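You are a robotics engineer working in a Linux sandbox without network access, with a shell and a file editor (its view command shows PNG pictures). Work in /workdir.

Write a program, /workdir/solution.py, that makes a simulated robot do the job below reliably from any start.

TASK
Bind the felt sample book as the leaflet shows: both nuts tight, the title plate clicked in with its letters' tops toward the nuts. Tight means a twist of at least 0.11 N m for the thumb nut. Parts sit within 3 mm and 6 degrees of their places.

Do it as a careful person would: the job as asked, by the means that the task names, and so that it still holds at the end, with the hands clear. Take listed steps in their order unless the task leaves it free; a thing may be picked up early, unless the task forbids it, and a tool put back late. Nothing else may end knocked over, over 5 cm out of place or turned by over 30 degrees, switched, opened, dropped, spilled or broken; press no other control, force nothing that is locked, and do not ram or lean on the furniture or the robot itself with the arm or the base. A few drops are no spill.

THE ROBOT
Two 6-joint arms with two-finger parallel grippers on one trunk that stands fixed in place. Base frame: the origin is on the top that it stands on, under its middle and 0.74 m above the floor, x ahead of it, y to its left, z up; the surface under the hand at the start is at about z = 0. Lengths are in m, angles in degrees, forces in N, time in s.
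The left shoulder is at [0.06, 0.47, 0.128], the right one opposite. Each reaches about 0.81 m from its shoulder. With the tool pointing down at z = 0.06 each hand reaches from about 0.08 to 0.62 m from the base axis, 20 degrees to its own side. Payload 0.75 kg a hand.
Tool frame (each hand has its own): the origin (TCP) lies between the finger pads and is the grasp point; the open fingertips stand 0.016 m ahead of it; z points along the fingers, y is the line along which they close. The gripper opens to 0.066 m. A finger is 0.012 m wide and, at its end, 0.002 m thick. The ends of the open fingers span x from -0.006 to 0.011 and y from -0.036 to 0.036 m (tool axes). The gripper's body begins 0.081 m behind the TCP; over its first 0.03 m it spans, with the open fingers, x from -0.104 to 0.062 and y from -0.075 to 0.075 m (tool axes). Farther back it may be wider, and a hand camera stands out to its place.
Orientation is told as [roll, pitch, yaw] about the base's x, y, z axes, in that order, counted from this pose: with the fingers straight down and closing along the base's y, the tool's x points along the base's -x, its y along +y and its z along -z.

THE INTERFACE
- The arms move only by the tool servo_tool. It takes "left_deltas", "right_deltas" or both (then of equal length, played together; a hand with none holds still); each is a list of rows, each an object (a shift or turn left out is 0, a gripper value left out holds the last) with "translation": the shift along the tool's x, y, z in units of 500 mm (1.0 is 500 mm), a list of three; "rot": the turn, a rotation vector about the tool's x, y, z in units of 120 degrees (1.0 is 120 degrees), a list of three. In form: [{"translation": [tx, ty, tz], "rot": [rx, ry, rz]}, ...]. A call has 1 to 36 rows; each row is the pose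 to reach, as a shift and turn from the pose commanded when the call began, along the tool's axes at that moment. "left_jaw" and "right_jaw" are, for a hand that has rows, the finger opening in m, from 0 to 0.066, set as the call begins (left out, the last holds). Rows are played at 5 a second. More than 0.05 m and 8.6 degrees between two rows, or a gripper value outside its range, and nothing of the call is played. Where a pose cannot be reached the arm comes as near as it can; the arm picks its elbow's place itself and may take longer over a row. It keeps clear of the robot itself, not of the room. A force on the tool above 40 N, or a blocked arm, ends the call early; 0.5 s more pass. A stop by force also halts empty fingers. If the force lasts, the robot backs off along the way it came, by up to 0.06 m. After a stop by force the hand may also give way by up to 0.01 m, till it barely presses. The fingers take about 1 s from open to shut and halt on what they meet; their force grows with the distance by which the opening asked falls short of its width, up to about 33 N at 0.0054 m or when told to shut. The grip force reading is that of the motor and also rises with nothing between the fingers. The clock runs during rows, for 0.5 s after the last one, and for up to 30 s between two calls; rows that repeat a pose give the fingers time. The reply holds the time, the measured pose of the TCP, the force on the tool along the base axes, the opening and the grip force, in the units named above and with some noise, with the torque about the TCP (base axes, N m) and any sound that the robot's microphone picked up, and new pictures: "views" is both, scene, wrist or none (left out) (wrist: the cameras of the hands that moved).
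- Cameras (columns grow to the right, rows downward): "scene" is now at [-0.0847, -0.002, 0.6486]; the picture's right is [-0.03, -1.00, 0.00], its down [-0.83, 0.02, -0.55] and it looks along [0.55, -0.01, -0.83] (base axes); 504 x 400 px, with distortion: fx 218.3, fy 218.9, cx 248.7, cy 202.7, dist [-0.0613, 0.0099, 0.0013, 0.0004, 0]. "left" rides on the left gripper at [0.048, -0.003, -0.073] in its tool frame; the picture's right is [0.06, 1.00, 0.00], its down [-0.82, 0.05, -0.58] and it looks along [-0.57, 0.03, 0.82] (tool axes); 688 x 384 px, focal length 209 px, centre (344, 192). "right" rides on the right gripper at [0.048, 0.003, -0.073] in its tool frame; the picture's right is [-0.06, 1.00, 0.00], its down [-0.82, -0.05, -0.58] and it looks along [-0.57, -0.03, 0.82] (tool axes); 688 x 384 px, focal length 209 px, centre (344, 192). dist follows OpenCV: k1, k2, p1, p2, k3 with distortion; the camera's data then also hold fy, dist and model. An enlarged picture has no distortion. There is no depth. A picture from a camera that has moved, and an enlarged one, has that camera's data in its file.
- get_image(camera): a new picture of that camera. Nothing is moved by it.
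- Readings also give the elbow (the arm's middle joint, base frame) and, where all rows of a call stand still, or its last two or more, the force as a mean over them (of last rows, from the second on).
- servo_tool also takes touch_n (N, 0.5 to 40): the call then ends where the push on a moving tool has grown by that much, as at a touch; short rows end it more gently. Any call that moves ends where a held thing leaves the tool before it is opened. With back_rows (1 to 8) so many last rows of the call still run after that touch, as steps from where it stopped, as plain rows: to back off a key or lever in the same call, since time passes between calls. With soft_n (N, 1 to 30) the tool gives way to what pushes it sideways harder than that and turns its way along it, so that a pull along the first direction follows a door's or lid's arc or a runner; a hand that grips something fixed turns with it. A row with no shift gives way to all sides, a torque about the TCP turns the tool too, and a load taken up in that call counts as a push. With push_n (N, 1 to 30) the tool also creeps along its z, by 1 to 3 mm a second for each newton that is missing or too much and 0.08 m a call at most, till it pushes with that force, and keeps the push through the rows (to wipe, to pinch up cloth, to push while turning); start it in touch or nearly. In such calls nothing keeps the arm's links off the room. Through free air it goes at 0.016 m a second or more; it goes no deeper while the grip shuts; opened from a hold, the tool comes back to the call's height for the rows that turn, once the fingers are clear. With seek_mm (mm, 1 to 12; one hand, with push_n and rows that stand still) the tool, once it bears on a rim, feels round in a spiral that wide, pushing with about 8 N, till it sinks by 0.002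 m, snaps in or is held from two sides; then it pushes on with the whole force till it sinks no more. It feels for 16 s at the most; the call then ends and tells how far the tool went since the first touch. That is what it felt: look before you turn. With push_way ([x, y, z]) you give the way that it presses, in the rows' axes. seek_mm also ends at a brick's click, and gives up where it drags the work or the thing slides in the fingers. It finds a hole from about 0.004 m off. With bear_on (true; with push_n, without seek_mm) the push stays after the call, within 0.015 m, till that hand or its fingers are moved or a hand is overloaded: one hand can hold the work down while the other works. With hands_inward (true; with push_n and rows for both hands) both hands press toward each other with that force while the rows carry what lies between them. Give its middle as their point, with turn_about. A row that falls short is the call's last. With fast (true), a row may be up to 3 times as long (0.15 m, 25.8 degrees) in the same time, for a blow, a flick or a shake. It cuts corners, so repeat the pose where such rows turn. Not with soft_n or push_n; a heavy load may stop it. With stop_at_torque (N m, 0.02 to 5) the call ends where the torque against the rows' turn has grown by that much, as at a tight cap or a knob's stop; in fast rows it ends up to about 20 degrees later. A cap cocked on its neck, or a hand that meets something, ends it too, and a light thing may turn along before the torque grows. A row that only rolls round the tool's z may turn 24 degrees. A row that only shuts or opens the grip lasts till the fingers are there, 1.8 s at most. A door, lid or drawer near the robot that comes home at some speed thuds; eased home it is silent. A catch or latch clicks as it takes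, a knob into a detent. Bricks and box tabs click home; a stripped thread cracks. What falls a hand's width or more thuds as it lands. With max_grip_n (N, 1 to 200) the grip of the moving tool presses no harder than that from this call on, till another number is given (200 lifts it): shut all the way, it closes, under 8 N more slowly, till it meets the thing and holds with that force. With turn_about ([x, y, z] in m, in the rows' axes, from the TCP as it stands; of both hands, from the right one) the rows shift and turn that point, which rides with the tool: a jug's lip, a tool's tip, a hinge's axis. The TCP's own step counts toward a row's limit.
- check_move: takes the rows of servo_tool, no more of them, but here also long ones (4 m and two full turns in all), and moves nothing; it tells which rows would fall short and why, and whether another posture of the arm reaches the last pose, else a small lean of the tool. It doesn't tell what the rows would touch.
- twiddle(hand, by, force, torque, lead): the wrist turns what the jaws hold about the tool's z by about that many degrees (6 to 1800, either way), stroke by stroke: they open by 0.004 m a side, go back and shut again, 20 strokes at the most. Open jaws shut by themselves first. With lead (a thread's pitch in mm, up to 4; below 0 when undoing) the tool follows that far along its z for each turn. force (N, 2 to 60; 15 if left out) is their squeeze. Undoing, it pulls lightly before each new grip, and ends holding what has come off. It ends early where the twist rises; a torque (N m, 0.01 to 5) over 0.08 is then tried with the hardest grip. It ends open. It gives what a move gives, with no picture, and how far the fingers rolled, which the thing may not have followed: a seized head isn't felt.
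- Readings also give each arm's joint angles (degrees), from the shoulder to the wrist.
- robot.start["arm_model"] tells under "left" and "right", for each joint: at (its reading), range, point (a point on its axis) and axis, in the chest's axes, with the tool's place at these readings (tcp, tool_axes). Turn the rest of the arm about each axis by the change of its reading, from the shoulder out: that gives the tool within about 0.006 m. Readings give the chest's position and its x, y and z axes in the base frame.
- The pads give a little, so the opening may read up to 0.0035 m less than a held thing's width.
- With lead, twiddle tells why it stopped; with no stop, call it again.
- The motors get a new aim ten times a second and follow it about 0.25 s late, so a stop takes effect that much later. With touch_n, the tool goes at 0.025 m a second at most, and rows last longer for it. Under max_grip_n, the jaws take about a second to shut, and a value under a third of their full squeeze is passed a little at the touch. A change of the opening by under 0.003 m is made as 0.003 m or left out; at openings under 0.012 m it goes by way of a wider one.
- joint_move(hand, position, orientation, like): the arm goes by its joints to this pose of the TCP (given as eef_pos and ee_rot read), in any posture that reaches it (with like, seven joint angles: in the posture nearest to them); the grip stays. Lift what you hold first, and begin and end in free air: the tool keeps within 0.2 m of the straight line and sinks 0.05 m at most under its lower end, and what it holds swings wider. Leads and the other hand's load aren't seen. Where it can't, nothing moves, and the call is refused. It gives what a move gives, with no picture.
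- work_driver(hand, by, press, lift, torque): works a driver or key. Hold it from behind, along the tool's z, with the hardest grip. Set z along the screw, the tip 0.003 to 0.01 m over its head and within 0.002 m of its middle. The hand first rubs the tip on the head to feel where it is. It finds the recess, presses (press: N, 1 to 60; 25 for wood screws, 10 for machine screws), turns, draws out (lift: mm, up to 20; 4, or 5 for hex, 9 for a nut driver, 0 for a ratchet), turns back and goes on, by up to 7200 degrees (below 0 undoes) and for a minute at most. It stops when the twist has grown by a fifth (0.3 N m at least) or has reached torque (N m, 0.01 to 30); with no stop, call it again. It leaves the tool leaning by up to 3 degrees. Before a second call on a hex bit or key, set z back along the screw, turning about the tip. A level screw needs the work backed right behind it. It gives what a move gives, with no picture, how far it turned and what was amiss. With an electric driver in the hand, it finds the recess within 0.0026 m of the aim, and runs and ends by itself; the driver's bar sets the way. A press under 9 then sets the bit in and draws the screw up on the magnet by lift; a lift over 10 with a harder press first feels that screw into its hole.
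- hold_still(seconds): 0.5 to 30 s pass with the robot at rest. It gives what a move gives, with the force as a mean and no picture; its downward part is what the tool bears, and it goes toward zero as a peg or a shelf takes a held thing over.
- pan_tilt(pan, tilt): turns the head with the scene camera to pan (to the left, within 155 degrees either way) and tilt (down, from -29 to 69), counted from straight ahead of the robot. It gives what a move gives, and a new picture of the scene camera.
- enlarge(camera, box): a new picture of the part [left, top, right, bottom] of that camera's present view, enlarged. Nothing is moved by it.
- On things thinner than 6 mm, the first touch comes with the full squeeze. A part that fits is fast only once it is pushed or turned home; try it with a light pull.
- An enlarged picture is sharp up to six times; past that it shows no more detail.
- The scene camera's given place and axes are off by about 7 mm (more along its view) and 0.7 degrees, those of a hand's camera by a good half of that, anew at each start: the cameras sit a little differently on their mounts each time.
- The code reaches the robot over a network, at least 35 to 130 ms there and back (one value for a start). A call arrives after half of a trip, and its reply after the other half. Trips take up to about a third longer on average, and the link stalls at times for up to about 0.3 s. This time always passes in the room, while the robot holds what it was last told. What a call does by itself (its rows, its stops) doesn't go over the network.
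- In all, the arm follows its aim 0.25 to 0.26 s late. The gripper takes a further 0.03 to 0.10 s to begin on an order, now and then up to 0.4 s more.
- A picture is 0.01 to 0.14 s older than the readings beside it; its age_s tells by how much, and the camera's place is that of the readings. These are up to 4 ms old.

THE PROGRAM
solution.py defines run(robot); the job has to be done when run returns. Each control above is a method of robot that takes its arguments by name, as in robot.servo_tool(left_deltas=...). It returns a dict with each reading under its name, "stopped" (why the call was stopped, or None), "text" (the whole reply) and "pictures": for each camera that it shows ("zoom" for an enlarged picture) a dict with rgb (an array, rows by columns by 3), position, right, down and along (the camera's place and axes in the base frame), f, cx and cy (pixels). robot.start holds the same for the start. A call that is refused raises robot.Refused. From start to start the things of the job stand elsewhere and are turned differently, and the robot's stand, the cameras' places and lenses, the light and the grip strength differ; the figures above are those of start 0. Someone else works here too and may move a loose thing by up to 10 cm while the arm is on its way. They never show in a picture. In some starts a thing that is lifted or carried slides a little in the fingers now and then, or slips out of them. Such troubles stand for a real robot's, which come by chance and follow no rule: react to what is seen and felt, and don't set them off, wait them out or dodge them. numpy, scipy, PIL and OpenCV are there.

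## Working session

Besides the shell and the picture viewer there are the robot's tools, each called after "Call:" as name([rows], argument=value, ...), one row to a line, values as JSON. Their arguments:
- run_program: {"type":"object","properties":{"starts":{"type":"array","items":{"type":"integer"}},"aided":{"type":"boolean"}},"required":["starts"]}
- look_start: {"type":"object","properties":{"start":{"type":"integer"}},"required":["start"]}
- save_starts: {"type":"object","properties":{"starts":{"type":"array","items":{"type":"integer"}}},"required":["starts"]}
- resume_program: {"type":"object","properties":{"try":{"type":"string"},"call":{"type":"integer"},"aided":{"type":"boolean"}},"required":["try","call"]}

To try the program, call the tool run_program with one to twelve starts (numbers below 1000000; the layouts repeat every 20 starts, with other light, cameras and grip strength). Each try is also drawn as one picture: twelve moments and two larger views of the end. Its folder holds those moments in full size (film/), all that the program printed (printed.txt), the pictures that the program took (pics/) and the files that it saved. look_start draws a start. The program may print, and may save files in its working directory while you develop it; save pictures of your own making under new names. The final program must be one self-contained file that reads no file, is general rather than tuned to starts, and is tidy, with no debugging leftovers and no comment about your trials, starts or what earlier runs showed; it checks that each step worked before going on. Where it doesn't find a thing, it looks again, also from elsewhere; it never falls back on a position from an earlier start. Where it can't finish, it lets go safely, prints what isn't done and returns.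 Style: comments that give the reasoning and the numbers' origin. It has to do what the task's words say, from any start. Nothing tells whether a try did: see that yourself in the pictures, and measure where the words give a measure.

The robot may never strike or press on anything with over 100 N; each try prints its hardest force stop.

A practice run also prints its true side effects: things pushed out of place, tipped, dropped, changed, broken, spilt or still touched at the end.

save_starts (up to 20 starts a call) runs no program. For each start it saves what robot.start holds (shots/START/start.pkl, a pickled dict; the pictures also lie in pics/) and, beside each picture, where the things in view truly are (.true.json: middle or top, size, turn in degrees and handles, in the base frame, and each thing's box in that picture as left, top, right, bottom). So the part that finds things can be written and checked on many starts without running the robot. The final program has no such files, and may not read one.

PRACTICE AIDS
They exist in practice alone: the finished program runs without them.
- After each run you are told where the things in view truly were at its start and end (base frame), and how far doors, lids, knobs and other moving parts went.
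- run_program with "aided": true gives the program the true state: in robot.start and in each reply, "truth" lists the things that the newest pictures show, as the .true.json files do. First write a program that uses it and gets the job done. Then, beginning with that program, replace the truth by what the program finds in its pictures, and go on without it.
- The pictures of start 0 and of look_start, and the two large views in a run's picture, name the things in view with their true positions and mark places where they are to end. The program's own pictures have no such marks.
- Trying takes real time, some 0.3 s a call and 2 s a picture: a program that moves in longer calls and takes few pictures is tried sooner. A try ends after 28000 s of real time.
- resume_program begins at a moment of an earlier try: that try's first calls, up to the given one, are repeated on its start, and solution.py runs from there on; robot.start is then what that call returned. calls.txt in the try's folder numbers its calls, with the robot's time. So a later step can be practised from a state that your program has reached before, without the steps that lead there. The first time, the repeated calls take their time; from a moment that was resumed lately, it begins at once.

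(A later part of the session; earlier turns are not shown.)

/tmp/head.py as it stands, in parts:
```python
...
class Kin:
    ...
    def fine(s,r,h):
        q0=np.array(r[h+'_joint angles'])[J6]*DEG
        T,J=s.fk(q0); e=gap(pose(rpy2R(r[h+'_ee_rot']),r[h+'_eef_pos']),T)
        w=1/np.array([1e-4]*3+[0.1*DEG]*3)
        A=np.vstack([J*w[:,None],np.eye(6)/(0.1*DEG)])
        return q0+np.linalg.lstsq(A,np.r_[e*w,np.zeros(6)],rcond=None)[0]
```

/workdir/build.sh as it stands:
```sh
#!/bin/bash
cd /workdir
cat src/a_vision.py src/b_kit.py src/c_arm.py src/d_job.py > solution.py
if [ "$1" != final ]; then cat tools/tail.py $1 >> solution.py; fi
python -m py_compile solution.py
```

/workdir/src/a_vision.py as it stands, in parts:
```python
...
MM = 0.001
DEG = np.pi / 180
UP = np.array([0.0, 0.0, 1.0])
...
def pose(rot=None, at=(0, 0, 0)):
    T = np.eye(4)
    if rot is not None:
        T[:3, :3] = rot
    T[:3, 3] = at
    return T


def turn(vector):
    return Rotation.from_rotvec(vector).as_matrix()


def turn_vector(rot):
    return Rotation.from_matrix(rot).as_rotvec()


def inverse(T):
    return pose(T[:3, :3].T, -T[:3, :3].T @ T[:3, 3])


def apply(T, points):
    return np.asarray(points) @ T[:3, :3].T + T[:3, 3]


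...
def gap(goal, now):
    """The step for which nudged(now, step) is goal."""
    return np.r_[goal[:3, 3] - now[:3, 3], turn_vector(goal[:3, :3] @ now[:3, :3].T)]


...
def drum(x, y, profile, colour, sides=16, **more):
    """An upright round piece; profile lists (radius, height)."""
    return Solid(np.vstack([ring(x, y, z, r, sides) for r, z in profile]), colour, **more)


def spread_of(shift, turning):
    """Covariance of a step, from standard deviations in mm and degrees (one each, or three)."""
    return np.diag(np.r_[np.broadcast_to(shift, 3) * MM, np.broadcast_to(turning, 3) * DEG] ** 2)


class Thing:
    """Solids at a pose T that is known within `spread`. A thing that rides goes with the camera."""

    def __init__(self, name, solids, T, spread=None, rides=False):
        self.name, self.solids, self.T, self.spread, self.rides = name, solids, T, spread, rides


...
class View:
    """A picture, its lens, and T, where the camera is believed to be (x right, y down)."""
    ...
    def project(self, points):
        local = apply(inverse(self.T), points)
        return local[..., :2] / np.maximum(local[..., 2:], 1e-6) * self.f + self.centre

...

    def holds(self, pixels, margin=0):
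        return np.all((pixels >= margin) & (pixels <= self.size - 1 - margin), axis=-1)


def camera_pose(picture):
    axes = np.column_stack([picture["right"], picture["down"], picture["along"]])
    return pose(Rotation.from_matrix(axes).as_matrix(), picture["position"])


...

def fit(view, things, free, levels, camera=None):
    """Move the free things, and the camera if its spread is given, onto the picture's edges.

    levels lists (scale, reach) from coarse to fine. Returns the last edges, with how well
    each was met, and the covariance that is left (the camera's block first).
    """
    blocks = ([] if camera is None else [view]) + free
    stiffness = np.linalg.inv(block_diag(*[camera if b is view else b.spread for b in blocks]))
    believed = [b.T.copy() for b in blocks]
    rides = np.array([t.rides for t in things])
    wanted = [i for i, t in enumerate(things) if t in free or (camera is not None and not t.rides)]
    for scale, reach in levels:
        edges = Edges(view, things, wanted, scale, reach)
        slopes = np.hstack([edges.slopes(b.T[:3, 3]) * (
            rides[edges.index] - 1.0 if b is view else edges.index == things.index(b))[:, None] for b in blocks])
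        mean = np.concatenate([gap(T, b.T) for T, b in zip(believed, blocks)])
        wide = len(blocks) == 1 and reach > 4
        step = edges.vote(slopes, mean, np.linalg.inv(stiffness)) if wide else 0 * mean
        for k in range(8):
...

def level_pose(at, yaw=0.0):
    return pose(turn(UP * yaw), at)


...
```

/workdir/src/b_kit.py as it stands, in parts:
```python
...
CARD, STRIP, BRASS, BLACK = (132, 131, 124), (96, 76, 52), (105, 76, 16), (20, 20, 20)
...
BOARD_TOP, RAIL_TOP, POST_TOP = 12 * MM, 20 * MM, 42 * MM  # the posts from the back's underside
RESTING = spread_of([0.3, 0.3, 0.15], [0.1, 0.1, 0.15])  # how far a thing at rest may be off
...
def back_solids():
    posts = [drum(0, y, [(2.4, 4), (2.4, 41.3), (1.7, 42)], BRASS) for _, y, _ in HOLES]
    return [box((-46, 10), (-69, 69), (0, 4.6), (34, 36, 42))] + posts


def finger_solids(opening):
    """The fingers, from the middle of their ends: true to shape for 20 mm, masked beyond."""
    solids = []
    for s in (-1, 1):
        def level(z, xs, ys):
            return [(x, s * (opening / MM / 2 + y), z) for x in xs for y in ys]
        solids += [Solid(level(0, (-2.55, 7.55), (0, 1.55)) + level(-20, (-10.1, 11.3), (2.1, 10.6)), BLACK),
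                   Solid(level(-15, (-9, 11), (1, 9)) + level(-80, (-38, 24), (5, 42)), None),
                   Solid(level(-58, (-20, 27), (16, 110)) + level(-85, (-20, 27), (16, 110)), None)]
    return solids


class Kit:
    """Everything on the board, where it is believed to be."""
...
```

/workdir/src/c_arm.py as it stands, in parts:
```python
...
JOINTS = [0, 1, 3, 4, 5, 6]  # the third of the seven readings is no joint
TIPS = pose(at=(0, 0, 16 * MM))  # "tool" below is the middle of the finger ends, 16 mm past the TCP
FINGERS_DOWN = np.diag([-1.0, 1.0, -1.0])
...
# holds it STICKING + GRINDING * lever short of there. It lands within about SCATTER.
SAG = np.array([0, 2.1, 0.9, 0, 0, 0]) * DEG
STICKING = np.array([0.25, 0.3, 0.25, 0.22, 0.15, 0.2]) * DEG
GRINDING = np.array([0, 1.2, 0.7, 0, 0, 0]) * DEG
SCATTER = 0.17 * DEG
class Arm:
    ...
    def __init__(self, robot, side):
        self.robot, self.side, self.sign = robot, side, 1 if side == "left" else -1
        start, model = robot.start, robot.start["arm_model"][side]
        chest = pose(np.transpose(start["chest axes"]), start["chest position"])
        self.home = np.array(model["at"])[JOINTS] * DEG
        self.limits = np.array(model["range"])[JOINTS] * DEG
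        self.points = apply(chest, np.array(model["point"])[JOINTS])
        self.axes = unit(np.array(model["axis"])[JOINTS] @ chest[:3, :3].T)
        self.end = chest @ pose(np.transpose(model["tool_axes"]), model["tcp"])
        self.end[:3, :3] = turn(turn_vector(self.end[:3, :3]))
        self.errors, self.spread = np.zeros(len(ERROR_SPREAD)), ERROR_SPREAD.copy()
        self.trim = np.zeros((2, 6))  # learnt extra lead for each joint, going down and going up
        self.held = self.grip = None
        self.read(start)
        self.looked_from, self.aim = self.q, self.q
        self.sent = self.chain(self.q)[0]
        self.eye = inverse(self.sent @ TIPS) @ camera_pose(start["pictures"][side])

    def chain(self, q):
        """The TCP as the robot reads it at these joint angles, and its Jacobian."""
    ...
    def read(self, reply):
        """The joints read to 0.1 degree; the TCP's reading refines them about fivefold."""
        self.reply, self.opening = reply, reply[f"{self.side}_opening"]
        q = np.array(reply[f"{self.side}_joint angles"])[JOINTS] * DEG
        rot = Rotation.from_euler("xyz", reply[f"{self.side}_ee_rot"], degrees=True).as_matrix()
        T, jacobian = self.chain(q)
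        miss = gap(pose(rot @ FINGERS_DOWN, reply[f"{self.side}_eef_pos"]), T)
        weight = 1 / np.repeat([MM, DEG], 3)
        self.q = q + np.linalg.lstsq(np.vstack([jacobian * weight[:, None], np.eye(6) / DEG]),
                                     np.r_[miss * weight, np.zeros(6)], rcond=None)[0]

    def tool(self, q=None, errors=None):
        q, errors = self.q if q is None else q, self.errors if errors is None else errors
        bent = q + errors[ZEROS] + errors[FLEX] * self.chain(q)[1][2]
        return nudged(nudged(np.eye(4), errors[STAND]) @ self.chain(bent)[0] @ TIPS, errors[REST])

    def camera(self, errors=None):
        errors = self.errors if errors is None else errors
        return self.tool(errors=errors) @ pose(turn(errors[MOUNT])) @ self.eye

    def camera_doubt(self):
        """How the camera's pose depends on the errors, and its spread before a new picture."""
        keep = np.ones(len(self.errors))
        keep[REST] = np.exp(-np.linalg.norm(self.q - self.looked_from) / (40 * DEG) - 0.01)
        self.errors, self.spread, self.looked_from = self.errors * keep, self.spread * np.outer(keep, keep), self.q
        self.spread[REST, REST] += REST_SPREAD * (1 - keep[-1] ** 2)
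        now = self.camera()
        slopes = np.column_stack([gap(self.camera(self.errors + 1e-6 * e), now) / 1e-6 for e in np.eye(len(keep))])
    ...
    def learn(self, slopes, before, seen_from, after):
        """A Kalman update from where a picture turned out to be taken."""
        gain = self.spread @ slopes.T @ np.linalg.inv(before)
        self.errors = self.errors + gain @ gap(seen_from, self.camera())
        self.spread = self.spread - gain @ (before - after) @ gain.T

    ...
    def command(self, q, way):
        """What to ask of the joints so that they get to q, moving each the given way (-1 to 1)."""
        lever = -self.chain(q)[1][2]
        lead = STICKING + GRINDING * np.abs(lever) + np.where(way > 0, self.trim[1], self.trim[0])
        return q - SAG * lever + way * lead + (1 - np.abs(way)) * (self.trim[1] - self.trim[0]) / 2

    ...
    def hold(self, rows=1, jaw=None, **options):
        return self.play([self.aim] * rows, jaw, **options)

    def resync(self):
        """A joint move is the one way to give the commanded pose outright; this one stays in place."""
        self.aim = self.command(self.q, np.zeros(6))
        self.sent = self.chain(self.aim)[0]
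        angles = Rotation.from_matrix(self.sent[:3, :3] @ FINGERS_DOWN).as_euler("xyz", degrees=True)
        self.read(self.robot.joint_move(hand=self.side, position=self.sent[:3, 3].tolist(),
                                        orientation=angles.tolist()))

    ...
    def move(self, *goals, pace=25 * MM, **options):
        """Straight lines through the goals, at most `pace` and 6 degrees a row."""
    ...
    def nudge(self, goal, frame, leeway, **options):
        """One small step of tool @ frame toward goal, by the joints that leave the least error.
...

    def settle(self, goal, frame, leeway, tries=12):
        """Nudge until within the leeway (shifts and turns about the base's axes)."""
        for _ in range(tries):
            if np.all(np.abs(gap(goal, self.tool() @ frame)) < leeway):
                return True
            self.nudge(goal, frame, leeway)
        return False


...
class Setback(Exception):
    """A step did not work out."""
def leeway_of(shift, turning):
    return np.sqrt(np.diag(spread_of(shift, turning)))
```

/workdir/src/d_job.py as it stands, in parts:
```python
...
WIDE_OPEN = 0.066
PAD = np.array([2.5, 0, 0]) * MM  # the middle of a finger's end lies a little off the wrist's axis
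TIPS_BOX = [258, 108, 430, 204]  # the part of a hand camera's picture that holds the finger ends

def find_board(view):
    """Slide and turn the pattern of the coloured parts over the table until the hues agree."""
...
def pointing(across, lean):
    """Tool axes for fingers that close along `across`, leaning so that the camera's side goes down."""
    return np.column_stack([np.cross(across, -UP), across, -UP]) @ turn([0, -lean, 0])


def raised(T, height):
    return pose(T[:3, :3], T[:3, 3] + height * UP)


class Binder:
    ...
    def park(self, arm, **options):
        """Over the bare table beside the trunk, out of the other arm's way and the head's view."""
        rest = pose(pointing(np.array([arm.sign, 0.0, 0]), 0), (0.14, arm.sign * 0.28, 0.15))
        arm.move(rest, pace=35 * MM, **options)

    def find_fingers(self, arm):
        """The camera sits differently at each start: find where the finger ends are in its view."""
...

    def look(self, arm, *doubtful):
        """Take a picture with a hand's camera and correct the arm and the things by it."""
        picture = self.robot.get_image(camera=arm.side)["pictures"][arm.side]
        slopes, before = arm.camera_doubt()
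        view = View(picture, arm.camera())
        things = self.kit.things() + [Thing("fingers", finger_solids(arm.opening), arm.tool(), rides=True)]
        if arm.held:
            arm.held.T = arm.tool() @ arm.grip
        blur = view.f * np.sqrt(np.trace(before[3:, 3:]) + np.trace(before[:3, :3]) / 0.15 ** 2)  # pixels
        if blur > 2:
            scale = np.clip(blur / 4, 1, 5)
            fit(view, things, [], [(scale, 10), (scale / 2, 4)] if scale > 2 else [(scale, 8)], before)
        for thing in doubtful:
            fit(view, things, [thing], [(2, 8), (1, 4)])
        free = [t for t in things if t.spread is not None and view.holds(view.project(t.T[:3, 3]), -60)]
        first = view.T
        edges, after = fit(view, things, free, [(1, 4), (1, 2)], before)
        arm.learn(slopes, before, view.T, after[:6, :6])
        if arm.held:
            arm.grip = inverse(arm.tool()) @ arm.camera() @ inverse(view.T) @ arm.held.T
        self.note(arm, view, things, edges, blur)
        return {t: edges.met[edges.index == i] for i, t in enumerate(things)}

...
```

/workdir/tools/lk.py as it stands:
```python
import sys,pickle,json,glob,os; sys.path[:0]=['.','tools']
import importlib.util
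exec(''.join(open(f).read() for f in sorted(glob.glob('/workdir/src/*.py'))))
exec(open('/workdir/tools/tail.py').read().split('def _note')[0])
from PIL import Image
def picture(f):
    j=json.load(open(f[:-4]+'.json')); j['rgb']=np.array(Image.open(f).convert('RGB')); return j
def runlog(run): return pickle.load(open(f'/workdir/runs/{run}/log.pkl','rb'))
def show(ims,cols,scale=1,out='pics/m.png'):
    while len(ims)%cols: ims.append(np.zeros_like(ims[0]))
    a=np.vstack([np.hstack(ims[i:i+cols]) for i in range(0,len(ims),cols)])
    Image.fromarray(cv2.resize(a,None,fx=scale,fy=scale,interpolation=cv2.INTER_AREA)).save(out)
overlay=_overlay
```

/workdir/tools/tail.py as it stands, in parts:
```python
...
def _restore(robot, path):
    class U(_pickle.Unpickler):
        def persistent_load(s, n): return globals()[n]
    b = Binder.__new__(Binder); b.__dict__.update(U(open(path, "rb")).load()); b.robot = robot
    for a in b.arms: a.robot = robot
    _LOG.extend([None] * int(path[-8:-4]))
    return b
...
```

View /workdir/pics/leaflet.png

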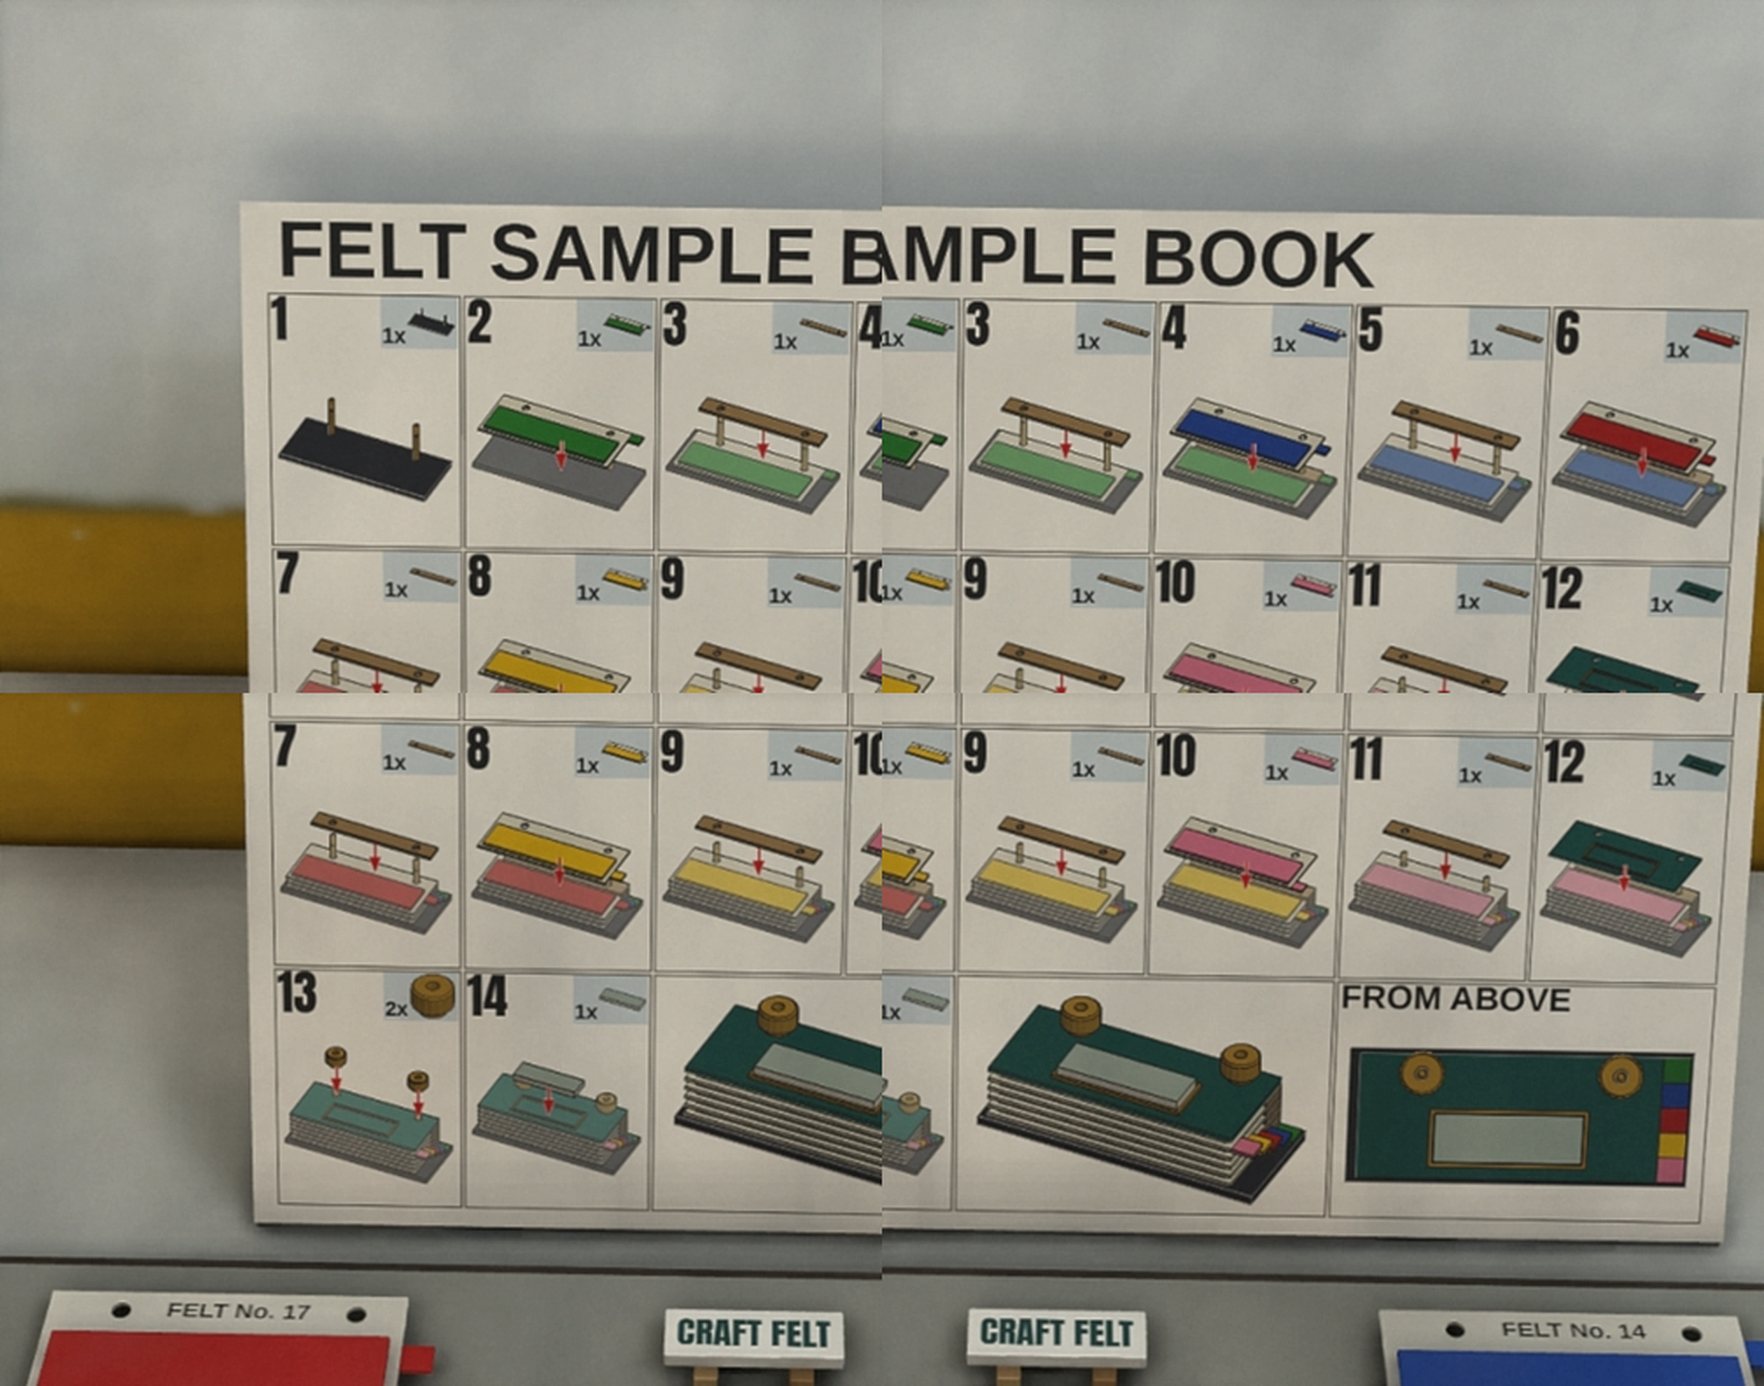

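```bash
cd /workdir; python - <<'E'
import re
p='src/a_vision.py'; s=open(p).read()
s=s.replace('''def fit(view, things, free, levels, camera=None):
    """Move the free things, and the camera if its spread is given, onto the picture's edges.

    levels lists (scale, reach) from coarse to fine. Returns the last edges, with how well
    each was met, and the covariance that is left (the camera's block first).
    """''','''def fit(view, things, free, levels, camera=None, marks=()):
    """Move the free things, and the camera if its spread is given, onto the picture's edges.

    marks are things that stay put and tell where the camera is. levels lists (scale, reach)
    from coarse to fine. Returns the last edges, with how well each was met, and the
    covariance that is left (the camera's block first).
    """''')
s=s.replace("wanted = [i for i, t in enumerate(things) if t in free or (camera is not None and not t.rides)]","wanted = [i for i, t in enumerate(things) if t in free or t in marks]")
s=s.replace('''def level_pose(at, yaw=0.0):''','''def coarse_levels(blur):
    """The levels that catch edges lying off by a standard deviation of `blur` pixels."""
    scale = np.clip(blur / 4, 1, 6)
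    return [] if blur < 2 else [(scale, 10)] + [(scale / 2, 4)] * int(scale > 2)


def level_pose(at, yaw=0.0):''')
s=s.replace('''class Thing:
    """Solids at a pose T that is known within `spread`. A thing that rides goes with the camera."""

    def __init__(self, name, solids, T, spread=None, rides=False):
        self.name, self.solids, self.T, self.spread, self.rides = name, solids, T, spread, rides
''','''def turned_spread(spread, rot):
    both = block_diag(rot, rot)
    return both @ spread @ both.T


class Thing:
    """Solids at a pose T that is known within `spread`. A thing that rides goes with the camera."""

    def __init__(self, name, solids, T, spread=None, rides=False):
        self.name, self.solids, self.T, self.spread, self.rides = name, solids, T, spread, rides

    def corners(self):
        return apply(self.T, np.vstack([solid.corners for solid in self.solids]))
''')
s=s.replace('''    def holds(self, pixels, margin=0):''','''    def blur(self, spread, size, distance):
        """By how many pixels the edges of something of this size and distance may be off."""
        return self.f * np.sqrt(np.linalg.eigvalsh(spread[:3, :3] + spread[3:, 3:] * size ** 2)[-1]) / distance

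    def holds(self, pixels, margin=0):''')
open(p,'w').write(s)

p='src/b_kit.py'; s=open(p).read()
s=s.replace("[(2.4, 4), (2.4, 41.3), (1.7, 42)]","[(2.5, 4), (2.5, 40.9), (1.6, 42)]")
s=s.replace('''def finger_solids(opening):''','''def nut_solids():
    return [drum(0, 0, [(9, 3.9), (9, 12.3), (7.7, 13)], BRASS, sides=24, holes=[(0, 0, 2.9)]),
            drum(0, 0, [(5.9, 0), (5.9, 4.5)], BRASS, holes=[(0, 0, 2.9)])]


def finger_solids(opening):''')
open(p,'w').write(s)

p='src/c_arm.py'; s=open(p).read()
s=s.replace('''        self.eye = inverse(self.sent @ TIPS) @ camera_pose(start["pictures"][side])
''','''        self.mount = inverse(self.sent) @ camera_pose(start["pictures"][side])
        self.eye = inverse(TIPS) @ self.mount
''')
s=s.replace('''        """The joints read to 0.1 degree; the TCP's reading refines them about fivefold."""
        self.reply, self.opening = reply, reply[f"{self.side}_opening"]
        q = np.array(reply[f"{self.side}_joint angles"])[JOINTS] * DEG
        rot = Rotation.from_euler("xyz", reply[f"{self.side}_ee_rot"], degrees=True).as_matrix()
        T, jacobian = self.chain(q)
        miss = gap(pose(rot @ FINGERS_DOWN, reply[f"{self.side}_eef_pos"]), T)
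        weight = 1 / np.repeat([MM, DEG], 3)
        self.q = q + np.linalg.lstsq(np.vstack([jacobian * weight[:, None], np.eye(6) / DEG]),
                                     np.r_[miss * weight, np.zeros(6)], rcond=None)[0]
''','''        self.reply, self.opening = reply, reply[f"{self.side}_opening"]
        self.q = np.array(reply[f"{self.side}_joint angles"])[JOINTS] * DEG
        rot = Rotation.from_euler("xyz", reply[f"{self.side}_ee_rot"], degrees=True).as_matrix()
        self.refine(pose(rot @ FINGERS_DOWN, reply[f"{self.side}_eef_pos"]), 1)

    def refine(self, tcp, trust):
        """The joints read to 0.1 degree only; the TCP's reading refines them about fivefold."""
        T, jacobian = self.chain(self.q)
        weight = 1 / leeway_of(1, 1)
        self.q = self.q + np.linalg.lstsq(np.vstack([jacobian * weight[:, None], np.eye(6) * trust / DEG]),
                                          np.r_[gap(tcp, T) * weight, np.zeros(6)], rcond=None)[0]

    def picture(self, at=None, zoom=1):
        """A picture from the hand, enlarged around a point if one is given."""
        if at is None:
            picture = self.robot.get_image(camera=self.side)["pictures"][self.side]
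        else:
            whole = View(self.robot.start["pictures"][self.side], self.camera())
            half = whole.size // (2 * zoom)
            middle = np.clip(whole.project(at), half, whole.size - half).astype(int)
            box = [*(middle - half).tolist(), *(middle + half).tolist()]
            picture = self.robot.enlarge(camera=self.side, box=box)["pictures"]["zoom"]
        self.refine(camera_pose(picture) @ inverse(self.mount), 0.1)  # a joint may have slipped meanwhile
        return picture
''')
s=s.replace('''SAG = np.array([0, 2.1, 0.9, 0, 0, 0]) * DEG
STICKING = np.array([0.25, 0.3, 0.25, 0.22, 0.15, 0.2]) * DEG
GRINDING = np.array([0, 1.2, 0.7, 0, 0, 0]) * DEG''','''SAG = np.array([0, 2.05, 1.6, 0, 0, 0]) * DEG
STICKING = np.array([0.2, 0.15, 0.2, 0.16, 0.2, 0.17]) * DEG
GRINDING = np.array([0, 1.4, 1.0, 0, 0, 0]) * DEG''')
s=s.replace('''    def resync(self):''','''    def back_off(self, distance, jaw=None):
        """Straight up from wherever the robot's own skills or stops have left the command."""
        rise = self.tool()[:3, :3].T @ UP * distance / 0.5
        rows = [{"translation": (rise * k / 4).tolist()} for k in range(1, 5)]
        options = {} if jaw is None else {f"{self.side}_jaw": float(jaw)}
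        self.read(self.robot.servo_tool(**{f"{self.side}_deltas": rows}, **options))
        self.resync()

    def resync(self):''')
open(p,'w').write(s)

p='src/d_job.py'; s=open(p).read()
s=s[:s.index("    def look(self, arm, *doubtful):")]
s=s.replace('''TIPS_BOX =''','''IN_GRIP = spread_of([2.5, 0.7, 1.2], [1.5, 3.5, 1])  # tool axes: flat pads leave sliding and pivoting
IN_NEST = spread_of([0.7, 0.7, 0.1], [0.1, 0.1, 0.6])  # the back cover has 1 mm of play
TIPS_BOX =''')
s+='''    def look(self, arm, at=None, zoom=2):
        """Take a picture with a hand's camera and correct the arm and the things by it.

        Returns the things that were found where they are now believed to be.
        """
        picture = arm.picture(at, zoom)
        slopes, before = arm.camera_doubt()
        view, held = View(picture, arm.camera()), arm.held
        things = self.kit.things() + [Thing("fingers", finger_solids(arm.opening), arm.tool(), rides=True)]
        if held:
            held.T, held.spread = arm.tool() @ arm.grip, turned_spread(IN_GRIP, arm.tool()[:3, :3])
        free = [t for t in things if t.spread is not None and view.holds(view.project(t.corners())).any()]
        marks = [self.kit.board] + [t for t in free if t is not held]
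        blur = view.blur(before, 0.15, 0.15)
        if coarse_levels(blur):
            fit(view, things, [], coarse_levels(blur), before, marks)
        for thing in free:
            size = np.linalg.norm(thing.corners() - thing.T[:3, 3], axis=1).mean()
            levels = coarse_levels(view.blur(thing.spread, size, np.linalg.norm(thing.T[:3, 3] - view.T[:3, 3])))
            if levels:
                fit(view, things, [thing], levels)
        edges, after = fit(view, things, free, [(1, 4), (1, 2)], before, marks)
        arm.learn(slopes, before, view.T, after[:6, :6])
        if held:
            arm.grip = inverse(arm.tool()) @ arm.camera() @ inverse(view.T) @ held.T
        self.note(arm, view, things, edges, blur)
        met = {t: edges.met[edges.index == things.index(t)] for t in free}
        return [t for t in free if met[t].sum() >= max(12, 0.55 * len(met[t]))]

    def prepare(self):
        board, score = find_board(View(self.robot.start["pictures"]["scene"],
                                       camera_pose(self.robot.start["pictures"]["scene"])))
        print("board", board[:3, 3], turn_vector(board[:3, :3]) / DEG, score)
        self.kit = Kit(board)
        for arm in self.arms:
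            self.park(arm, jaw=0.045)
            arm.resync()
            print("fingers", self.find_fingers(arm), arm.eye[:3, 3] / MM)
        for arm in self.arms:
            for y, z in ((200, 170), (110, 110)):
                arm.move(board @ pose(pointing(np.array([arm.sign, 0.0, 0]), 0), np.array([-30, arm.sign * y, z]) * MM))
                self.look(arm)
            self.park(arm)

    def grip_for(self, arm, part, lean, depth):
        """The tool's pose in the part's axes: finger ends `depth` below its underside."""
        rot = pointing(np.array([arm.sign, 0.0, 0]), lean)
        return pose(rot, part.middle - depth * UP - rot @ PAD)

    def pick(self, arm, part, grip):
        arm.move(raised(part.T @ grip, 0.05), raised(part.T @ grip, 0.015), jaw=min(WIDE_OPEN, part.width + 0.016))
        if part not in self.look(arm):
            raise Setback(f"the {part.name} is not in its place")
        print("settled", arm.settle(part.T @ grip, np.eye(4), leeway_of([1.5, 2.5, 0.7], [2, 1.5, 1])),
              gap(part.T @ grip, arm.tool()) / leeway_of(1, 1))
        arm.hold(1, jaw=0)
        print("shut", arm.opening, arm.reply[f"{arm.side}_gripper_force"], inverse(part.T) @ arm.tool()[:, 3] / MM)
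        arm.held, arm.grip, part.rides = part, inverse(arm.tool()) @ part.T, True

    def thread(self, arm, page, seat):
        back = self.kit.back

        def over_tips(height, aside=0.0):
            return back.T @ pose(at=(aside, 0, POST_TOP + height))

        def height():
            return (inverse(back.T) @ arm.tool() @ arm.grip)[2, 3] - POST_TOP

        def show(what):
            print(what, gap(arm.tool() @ arm.grip, over_tips(0)) / leeway_of(1, 1), arm.reply[f"{arm.side}_force"])

        def look():
            back.spread = IN_NEST
            was = back.T
            seen = self.look(arm, over_tips(0, -0.01)[:3, 3])
            print("   back moved", gap(back.T, was) / leeway_of(1, 1))
            back.spread = RESTING
            if page not in seen:
                raise Setback(f"the {page.name} is not in the fingers")

        centred, straight = leeway_of([0.45, 0.45, 1.2], [1.2, 2, 0.35]), leeway_of([0.4, 0.4, 2], [2, 3, 0.3])
        arm.move(raised(arm.tool(), 0.045), over_tips(0.015, -0.014) @ inverse(arm.grip))
        for _ in range(6):
            arm.move(over_tips(0.007, -0.014) @ inverse(arm.grip), pace=8 * MM)
            look()
            show("beside")
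            arm.nudge(over_tips(0.004), arm.grip, centred)
            arm.settle(over_tips(0.0025), arm.grip, centred, tries=25)
            show("aligned")
            arm.nudge(over_tips(-0.005), arm.grip, straight, touching=True)
            show("engaged")
            if height() < -0.002:
                look()
                show("seen")
                if height() < -0.002:
                    break
            arm.move(raised(arm.tool(), 0.008), touching=True)
        else:
            raise Setback("not on")
        release = seat - POST_TOP + (0.0 if page is self.kit.cover else 0.0025)
        for _ in range(6):
            arm.settle(over_tips(-0.006), arm.grip, leeway_of([0.6, 0.6, 2.5], [2, 3, 0.45]), tries=8, touching=True)
            show("centred")
            arm.nudge(over_tips(max(-0.015, release - 0.001)), arm.grip, straight, touching=True)
            show("ledge")
            if height() < -0.0113:
                break
            arm.nudge(over_tips(-0.006), arm.grip, straight, touching=True)
            look()
        else:
            raise Setback("hung")
        if height() > release + 0.001:
            arm.move(over_tips(release) @ inverse(arm.grip), pace=4 * MM, touching=True)
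        show("down")
        arm.hold(2, jaw=page.width + 0.006)
        arm.held, page.rides, page.spread = None, False, spread_of([0.7, 0.7, 1], [1, 1, 0.7])
        page.T = back.T @ pose(at=seat * UP)
        arm.move(raised(arm.tool(), 0.045), pace=12 * MM)
        back.spread = IN_NEST
        seen = self.look(arm, page.T[:3, 3])
        print("lies", page in seen, gap(page.T, back.T @ pose(at=seat * UP)) / leeway_of(1, 1))
        page.spread = back.spread = RESTING


def run(robot):
    binder = Binder(robot)
    binder.prepare()
    height, last = binder.kit.back.rise, None
    for number, part in enumerate(binder.kit.pages):
        arm = binder.arms[int((inverse(binder.kit.board.T) @ part.T)[1, 3] < 0)]
        if last not in (None, arm):
            binder.park(last)
        print("==", part.name)
        binder.pick(arm, part, binder.grip_for(arm, part, 12 * DEG, (-0.7 if part is binder.kit.cover else 0.7) * MM))
        binder.thread(arm, part, height)
        for buried in binder.kit.pages[:max(0, number - 1)]:
            buried.spread = None
        height, last = height + part.rise, arm
        binder.checkpoint(part.name)
'''
open(p,'w').write(s)
p='src/c_arm.py'; s=open(p).read()
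s=s.replace("def settle(self, goal, frame, leeway, tries=12):","def settle(self, goal, frame, leeway, tries=12, **options):").replace("            self.nudge(goal, frame, leeway)\n        return False","            self.nudge(goal, frame, leeway, **options)\n        return False")
open(p,'w').write(s)
E
./build.sh
```

```text
(no output)
```

Call:
run_program(starts=[0])

```text
start 0: the program ran to its end; ended at 81 s after 59 calls; force stops 0; side effects: none; picture: runs/013_start0/film.png
truly, at the start (base frame, m): green sample leaf middle [0.275, 0.164, 0.022], turned -90.0 degrees; spacer strip middle [0.275, 0.325, 0.022], turned -90.0 degrees; blue sample leaf middle [0.455, -0.186, 0.022], turned -90.0 degrees; spacer strip middle [0.365, 0.325, 0.022], turned -90.0 degrees; red sample leaf middle [0.455, 0.164, 0.022], turned -90.0 degrees; spacer strip middle [0.455, 0.325, 0.022], turned -90.0 degrees; yellow sample leaf middle [0.275, -0.186, 0.022], turned -90.0 degrees; spacer strip middle [0.275, -0.345, 0.022], turned -90.0 degrees; pink sample leaf middle [0.365, 0.164, 0.022], turned -90.0 degrees; spacer strip middle [0.365, -0.345, 0.022], turned -90.0 degrees; front cover middle [0.365, -0.181, 0.023], turned -90.0 degrees; thumb nut middle [0.43, 0.059, 0.019], turned 75.0 degrees; thumb nut middle [0.388, 0.02, 0.019], turned -176.0 degrees; title plate middle [0.465, -0.01, 0.023], turned -90.0 degrees; back cover middle [0.305, -0.01, 0.033], turned -90.0 degrees; sample book kit board middle [0.365, -0.01, 0.01], turned -90.0 degrees
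truly, at the end (base frame, m): green sample leaf middle [0.306, -0.011, 0.019], turned -90.0 degrees; spacer strip middle [0.275, 0.325, 0.022], turned -90.0 degrees; blue sample leaf middle [0.455, -0.186, 0.022], turned -90.0 degrees; spacer strip middle [0.365, 0.325, 0.022], turned -90.0 degrees; red sample leaf middle [0.455, 0.164, 0.022], turned -90.0 degrees; spacer strip middle [0.455, 0.325, 0.022], turned -90.0 degrees; yellow sample leaf middle [0.275, -0.186, 0.022], turned -90.0 degrees; spacer strip middle [0.275, -0.345, 0.022], turned -90.0 degrees; pink sample leaf middle [0.365, 0.164, 0.022], turned -90.0 degrees; spacer strip middle [0.365, -0.345, 0.022], turned -90.0 degrees; front cover middle [0.365, -0.181, 0.023], turned -90.0 degrees; thumb nut middle [0.43, 0.059, 0.019], turned 75.0 degrees; thumb nut middle [0.388, 0.02, 0.019], turned -176.0 degrees; title plate middle [0.465, -0.01, 0.023], turned -90.0 degrees; back cover middle [0.306, -0.011, 0.033], turned -90.0 degrees; sample book kit board middle [0.365, -0.01, 0.01], turned -90.0 degrees
board [ 0.37 -0.02  0.  ] [ 0.   0.  -1.5] 0.5923331
fingers 0.7848101265822784 [ 47.27  -5.77 -91.6 ]
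fingers 0.925 [ 44.98   0.72 -83.43]
  look 0 call 8 left blur 27.3 met 0.98 of 512 back cover:23/26
  look 1 call 10 left blur 3.1 met 0.97 of 536 back cover:39/48
  look 2 call 13 right blur 26.9 met 0.95 of 456 back cover:24/29
  look 3 call 15 right blur 3.6 met 0.96 of 530 back cover:35/37
== green leaf
  look 4 call 18 left blur 2.4 met 0.96 of 547 back cover:29/30
settled True [-0.07  0.21  0.13 -1.69 -0.38 -0.03]
shut 0.0508 33.3 [ -17.63   -2.98   -0.1  1000.  ]
  look 5 call 24 left blur 4.9 met 0.91 of 471 back cover:17/17 green leaf:270/308
   back moved [ 0.24 -0.19  0.05 -0.04  0.01 -0.13]
beside [-13.78   0.51   4.27   0.25   0.5    0.1 ] [0.0, 0.7, -0.8]
aligned [-0.24 -0.39  1.79  0.09 -3.22  0.16] [0.3, -2.0, -0.4]
engaged [-0.68  0.96 -5.68  1.07 -2.83  0.08] [-2.3, 3.6, -1.9]
  look 6 call 52 left blur 2.0 met 0.96 of 425 back cover:11/11 green leaf:267/273
   back moved [-0.19  0.29  0.   -0.01 -0.    0.12]
seen [-0.01  0.53 -6.    1.29 -2.96  0.02] [-2.3, 3.6, -1.9]
centred [-0.01  0.53 -6.    1.29 -2.96  0.02] [-2.3, 3.6, -1.9]
ledge [ -0.05  -0.91 -16.6    1.8   -2.8   -0.07] [2.1, -3.3, -0.2]
down [  0.44  -1.08 -34.93  -0.21  -0.15  -0.29] [0.0, -0.1, -1.5]
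  look 7 call 57 left blur 1.9 met 0.94 of 636 back cover:169/191
lies True [ 0.75  1.01  0.95  0.19 -0.14 -0.18]
CHECKPOINT 57 green leaf
== spacer 1
  look 8 call 59 left blur 2.5 met 0.70 of 406 back cover:7/7
Traceback (most recent call last):
  File "solution.py", line 991, in run
    _run(_Logged(robot))
    ~~~~^^^^^^^^^^^^^^^^
  File "solution.py", line 925, in run
    binder.pick(arm, part, binder.grip_for(arm, part, 12 * DEG, (-0.7 if part is binder.kit.cover else 0.7) * MM))
    ~~~~~~~~~~~^^^^^^^^^^^^^^^^^^^^^^^^^^^^^^^^^^^^^^^^^^^^^^^^^^^^^^^^^^^^^^^^^^^^^^^^^^^^^^^^^^^^^^^^^^^^^^^^^^^
  File "solution.py", line 844, in pick
    raise Setback(f"the {part.name} is not in its place")
<run_path>.Setback: the spacer 1 is not in its place

real 43 cpu 4
```

```bash
cd /workdir; cat tools/mont.py; python tools/mont.py pics/m.png 2 0.75 1 runs/013_start0/look00{5,6,7,8}.jpg; cat > /tmp/q.py <<'E'
import sys; sys.path.insert(0,'tools')
from lk import *
L=runlog('013_start0')
for side,q0,path,q1,trim,t,lever,n in L['moves']:
    if 24<n<52: print(n,((path[-1]-q0)/DEG),((q1-path[-1])/DEG))
E
python /tmp/q.py
```

```text
import sys
from PIL import Image, ImageDraw
# usage: mont.py out cols scale gain files...
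out,cols,scale,gain=sys.argv[1],int(sys.argv[2]),float(sys.argv[3]),float(sys.argv[4])
fs=sys.argv[5:]
ims=[Image.open(f).convert('RGB') for f in fs]
w=max(i.width for i in ims);h=max(i.height for i in ims)
w=int(w*scale);h=int(h*scale)
rows=(len(ims)+cols-1)//cols
W=Image.new('RGB',(w*cols,h*rows))
for k,i in enumerate(ims):
    i=i.resize((int(i.width*scale),int(i.height*scale)),Image.LANCZOS).point(lambda v:min(255,int(v*gain)))
    ImageDraw.Draw(i).text((3,3),fs[k].split('/')[-1],fill=(255,255,0))
    W.paste(i,((k%cols)*w,(k//cols)*h))
W.save(out)
25 [ 0.    0.2   0.   -3.4  -1.96  0.63] [ 0.05  0.33  0.07  0.02  0.08 -0.18]
26 [ 0.   -0.27  0.   -0.23  0.    0.26] [ 0.04  0.24  0.04 -0.1  -0.52  0.32]
27 [ 0.   -0.21  0.    0.    0.3   0.  ] [-0.01  0.1   0.02  0.01 -0.35 -0.4 ]
28 [0.   0.   0.   0.   0.29 0.19] [-0.    0.05 -0.04  0.07  0.06 -0.21]
29 [0.   0.   0.   0.   0.   0.21] [ 0.01  0.01 -0.05 -0.14 -0.04  0.32]
30 [ 0.    0.    0.    0.    0.   -0.26] [-0.02 -0.06 -0.01 -0.   -0.   -0.05]
31 [0.   0.   0.   0.   0.   0.01] [ 0.   -0.01 -0.02  0.    0.   -0.01]
32 [0.   0.   0.   0.   0.   0.04] [ 0.    0.   -0.03  0.18  0.19 -0.12]
33 [0.  0.  0.  0.  0.  0.1] [-0.    0.   -0.05 -0.01  0.05 -0.15]
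34 [0.   0.   0.   0.   0.   0.14] [ 0.    0.01 -0.01  0.   -0.01 -0.14]
35 [0.   0.   0.   0.   0.   0.17] [-0.    0.01  0.01 -0.09 -0.44  0.25]
36 [ 0.    0.    0.    0.    0.46 -0.29] [ 0.02 -0.03  0.04 -0.   -0.08 -0.1 ]
37 [0.   0.   0.   0.   0.   0.15] [-0.02 -0.03  0.05  0.1  -0.03  0.07]
38 [ 0.    0.    0.    0.    0.   -0.09] [ 0.01  0.    0.05 -0.05 -0.27  0.1 ]
39 [0.   0.   0.   0.   0.18 0.  ] [ 0.   -0.03  0.04 -0.03  0.1  -0.04]
40 [ 0.    0.    0.    0.    0.   -0.15] [ 0.    0.   -0.03 -0.02  0.03 -0.14]
41 [0.   0.   0.   0.   0.   0.14] [ 0.    0.01 -0.03  0.1  -0.14 -0.11]
42 [0.   0.   0.   0.   0.   0.26] [-0.01 -0.01  0.23 -0.11 -0.43  0.1 ]
43 [ 0.    0.    0.    0.    0.   -0.08] [-0.02  0.    0.08  0.19 -0.08 -0.27]
44 [0.   0.   0.   0.   0.   0.23] [ 0.   -0.02  0.05 -0.01 -0.04 -0.28]
45 [0.   0.   0.   0.   0.   0.25] [-0.   -0.02  0.01 -0.01  0.01 -0.15]
46 [0.   0.   0.   0.   0.   0.14] [ 0.02 -0.02  0.01 -0.05 -0.01 -0.12]
47 [0.   0.   0.   0.   0.   0.14] [-0.01 -0.03 -0.03  0.07  0.18 -0.01]
48 [ 0.    0.    0.   -0.17  0.    0.  ] [-0.02 -0.01 -0.01  0.19 -0.03 -0.01]
49 [ 0.    0.    0.    0.    0.   -0.05] [ 0.    0.03 -0.07 -0.    0.02  0.05]
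50 [ 0.    0.    0.    0.    0.   -0.01] [-0.01 -0.   -0.01 -0.    0.    0.  ]
51 [0.   0.55 0.   0.   0.   0.  ] [ 0.    0.35 -0.23 -0.09  0.39 -0.  ]
```

View /workdir/pics/m.png

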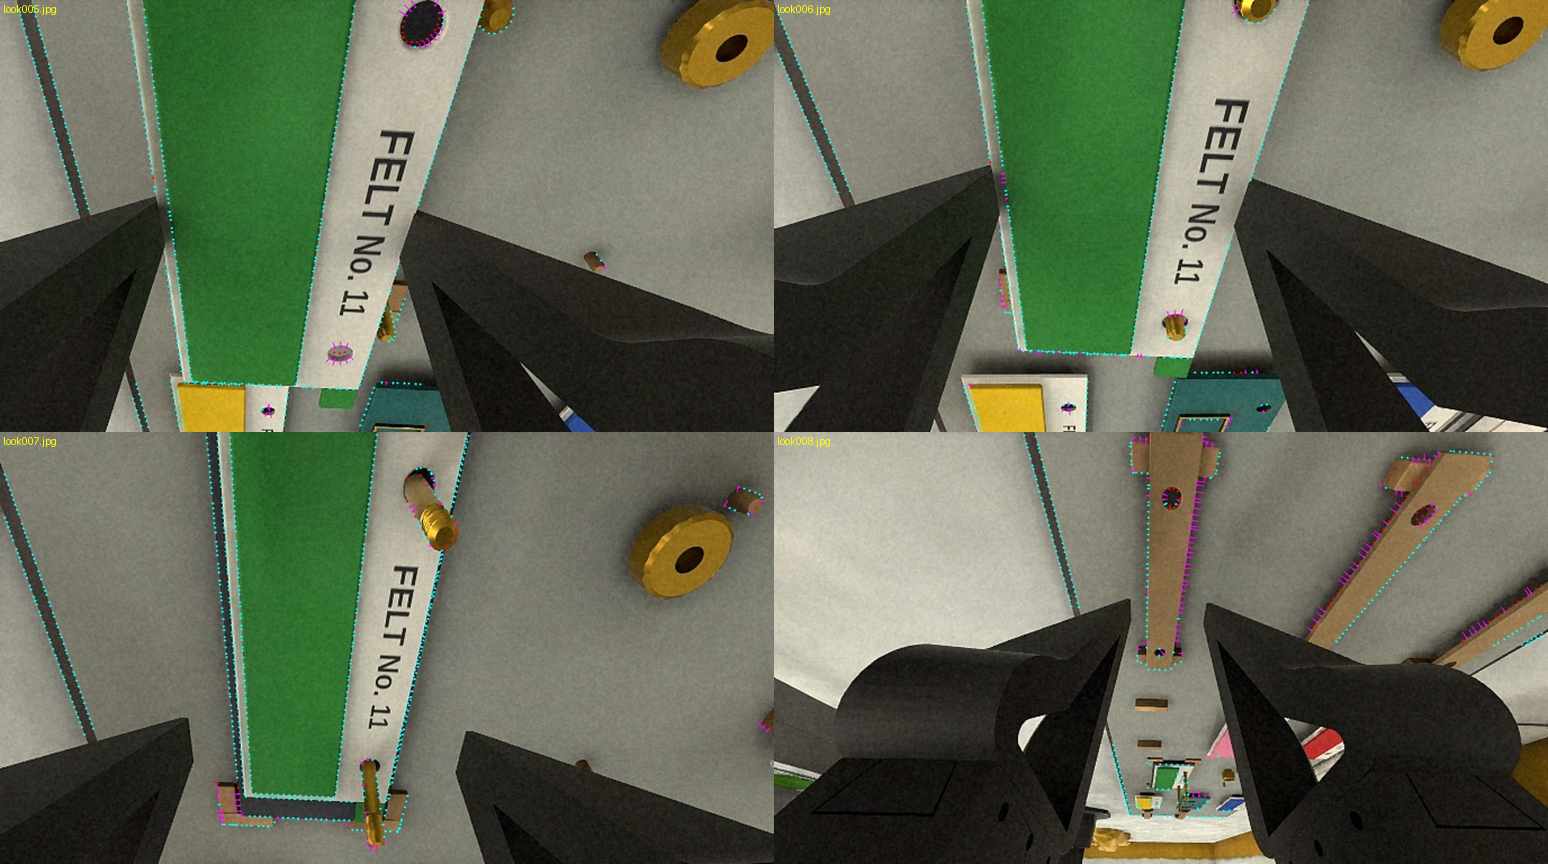

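```bash
cd /workdir; cat > /tmp/x2.py <<'E'
def _run(robot):
    b = _restore(robot, "/workdir/runs/013_start0/state0057.pkl")
    L, R = b.arms
    k = b.kit
    for box in ([244, 0, 444, 300], [244, 0, 444, 384], [152, 0, 536, 384], [244, 50, 444, 250]):
        p = robot.enlarge(camera="left", box=box)["pictures"]["zoom"]
        print(box, p["rgb"].shape, p["f"], p["cx"], p["cy"])
    def views(arm, part, at):
        for lean, yaw, h in ((0, 0, 0.02), (30, 0, 0.03), (20, -60*arm.sign, 0.03), (20, 50*arm.sign, 0.03)):
            g = pose(turn(UP*yaw*DEG) @ pointing(np.array([arm.sign*1.,0,0]), lean*DEG), apply(part.T, np.array(at)*MM) + [0,0,h])
            try: arm.move(raised(arm.tool(),0.02), g, jaw=0.066)
            except Setback as e: print(e); continue
            b.look(arm)
            b.look(arm, apply(part.T, np.array(at)*MM+[0,arm.sign*0.02,0]))
    views(L, k.pages[1], (0, -10, 0))
    views(L, k.pages[8], (-18, -10, 0))
    b.park(L)
    views(R, k.cover, (-18, 10, 0))
    g = pose(pointing(np.array([-1.,0,0]), 30*DEG), k.plate.T[:3,3] + [0,-0.02,0.03])
    R.move(raised(R.tool(),0.03), g); b.look(R); b.look(R, k.plate.T[:3,3], 3)
    g = pose(turn(UP*-55*DEG)@pointing(np.array([-1.,0,0]), 30*DEG), k.plate.T[:3,3] + [-0.02,-0.02,0.03])
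    R.move(g); b.look(R); b.look(R, k.plate.T[:3,3], 3)
E
./build.sh /tmp/x2.py
```

```text
(no output)
```

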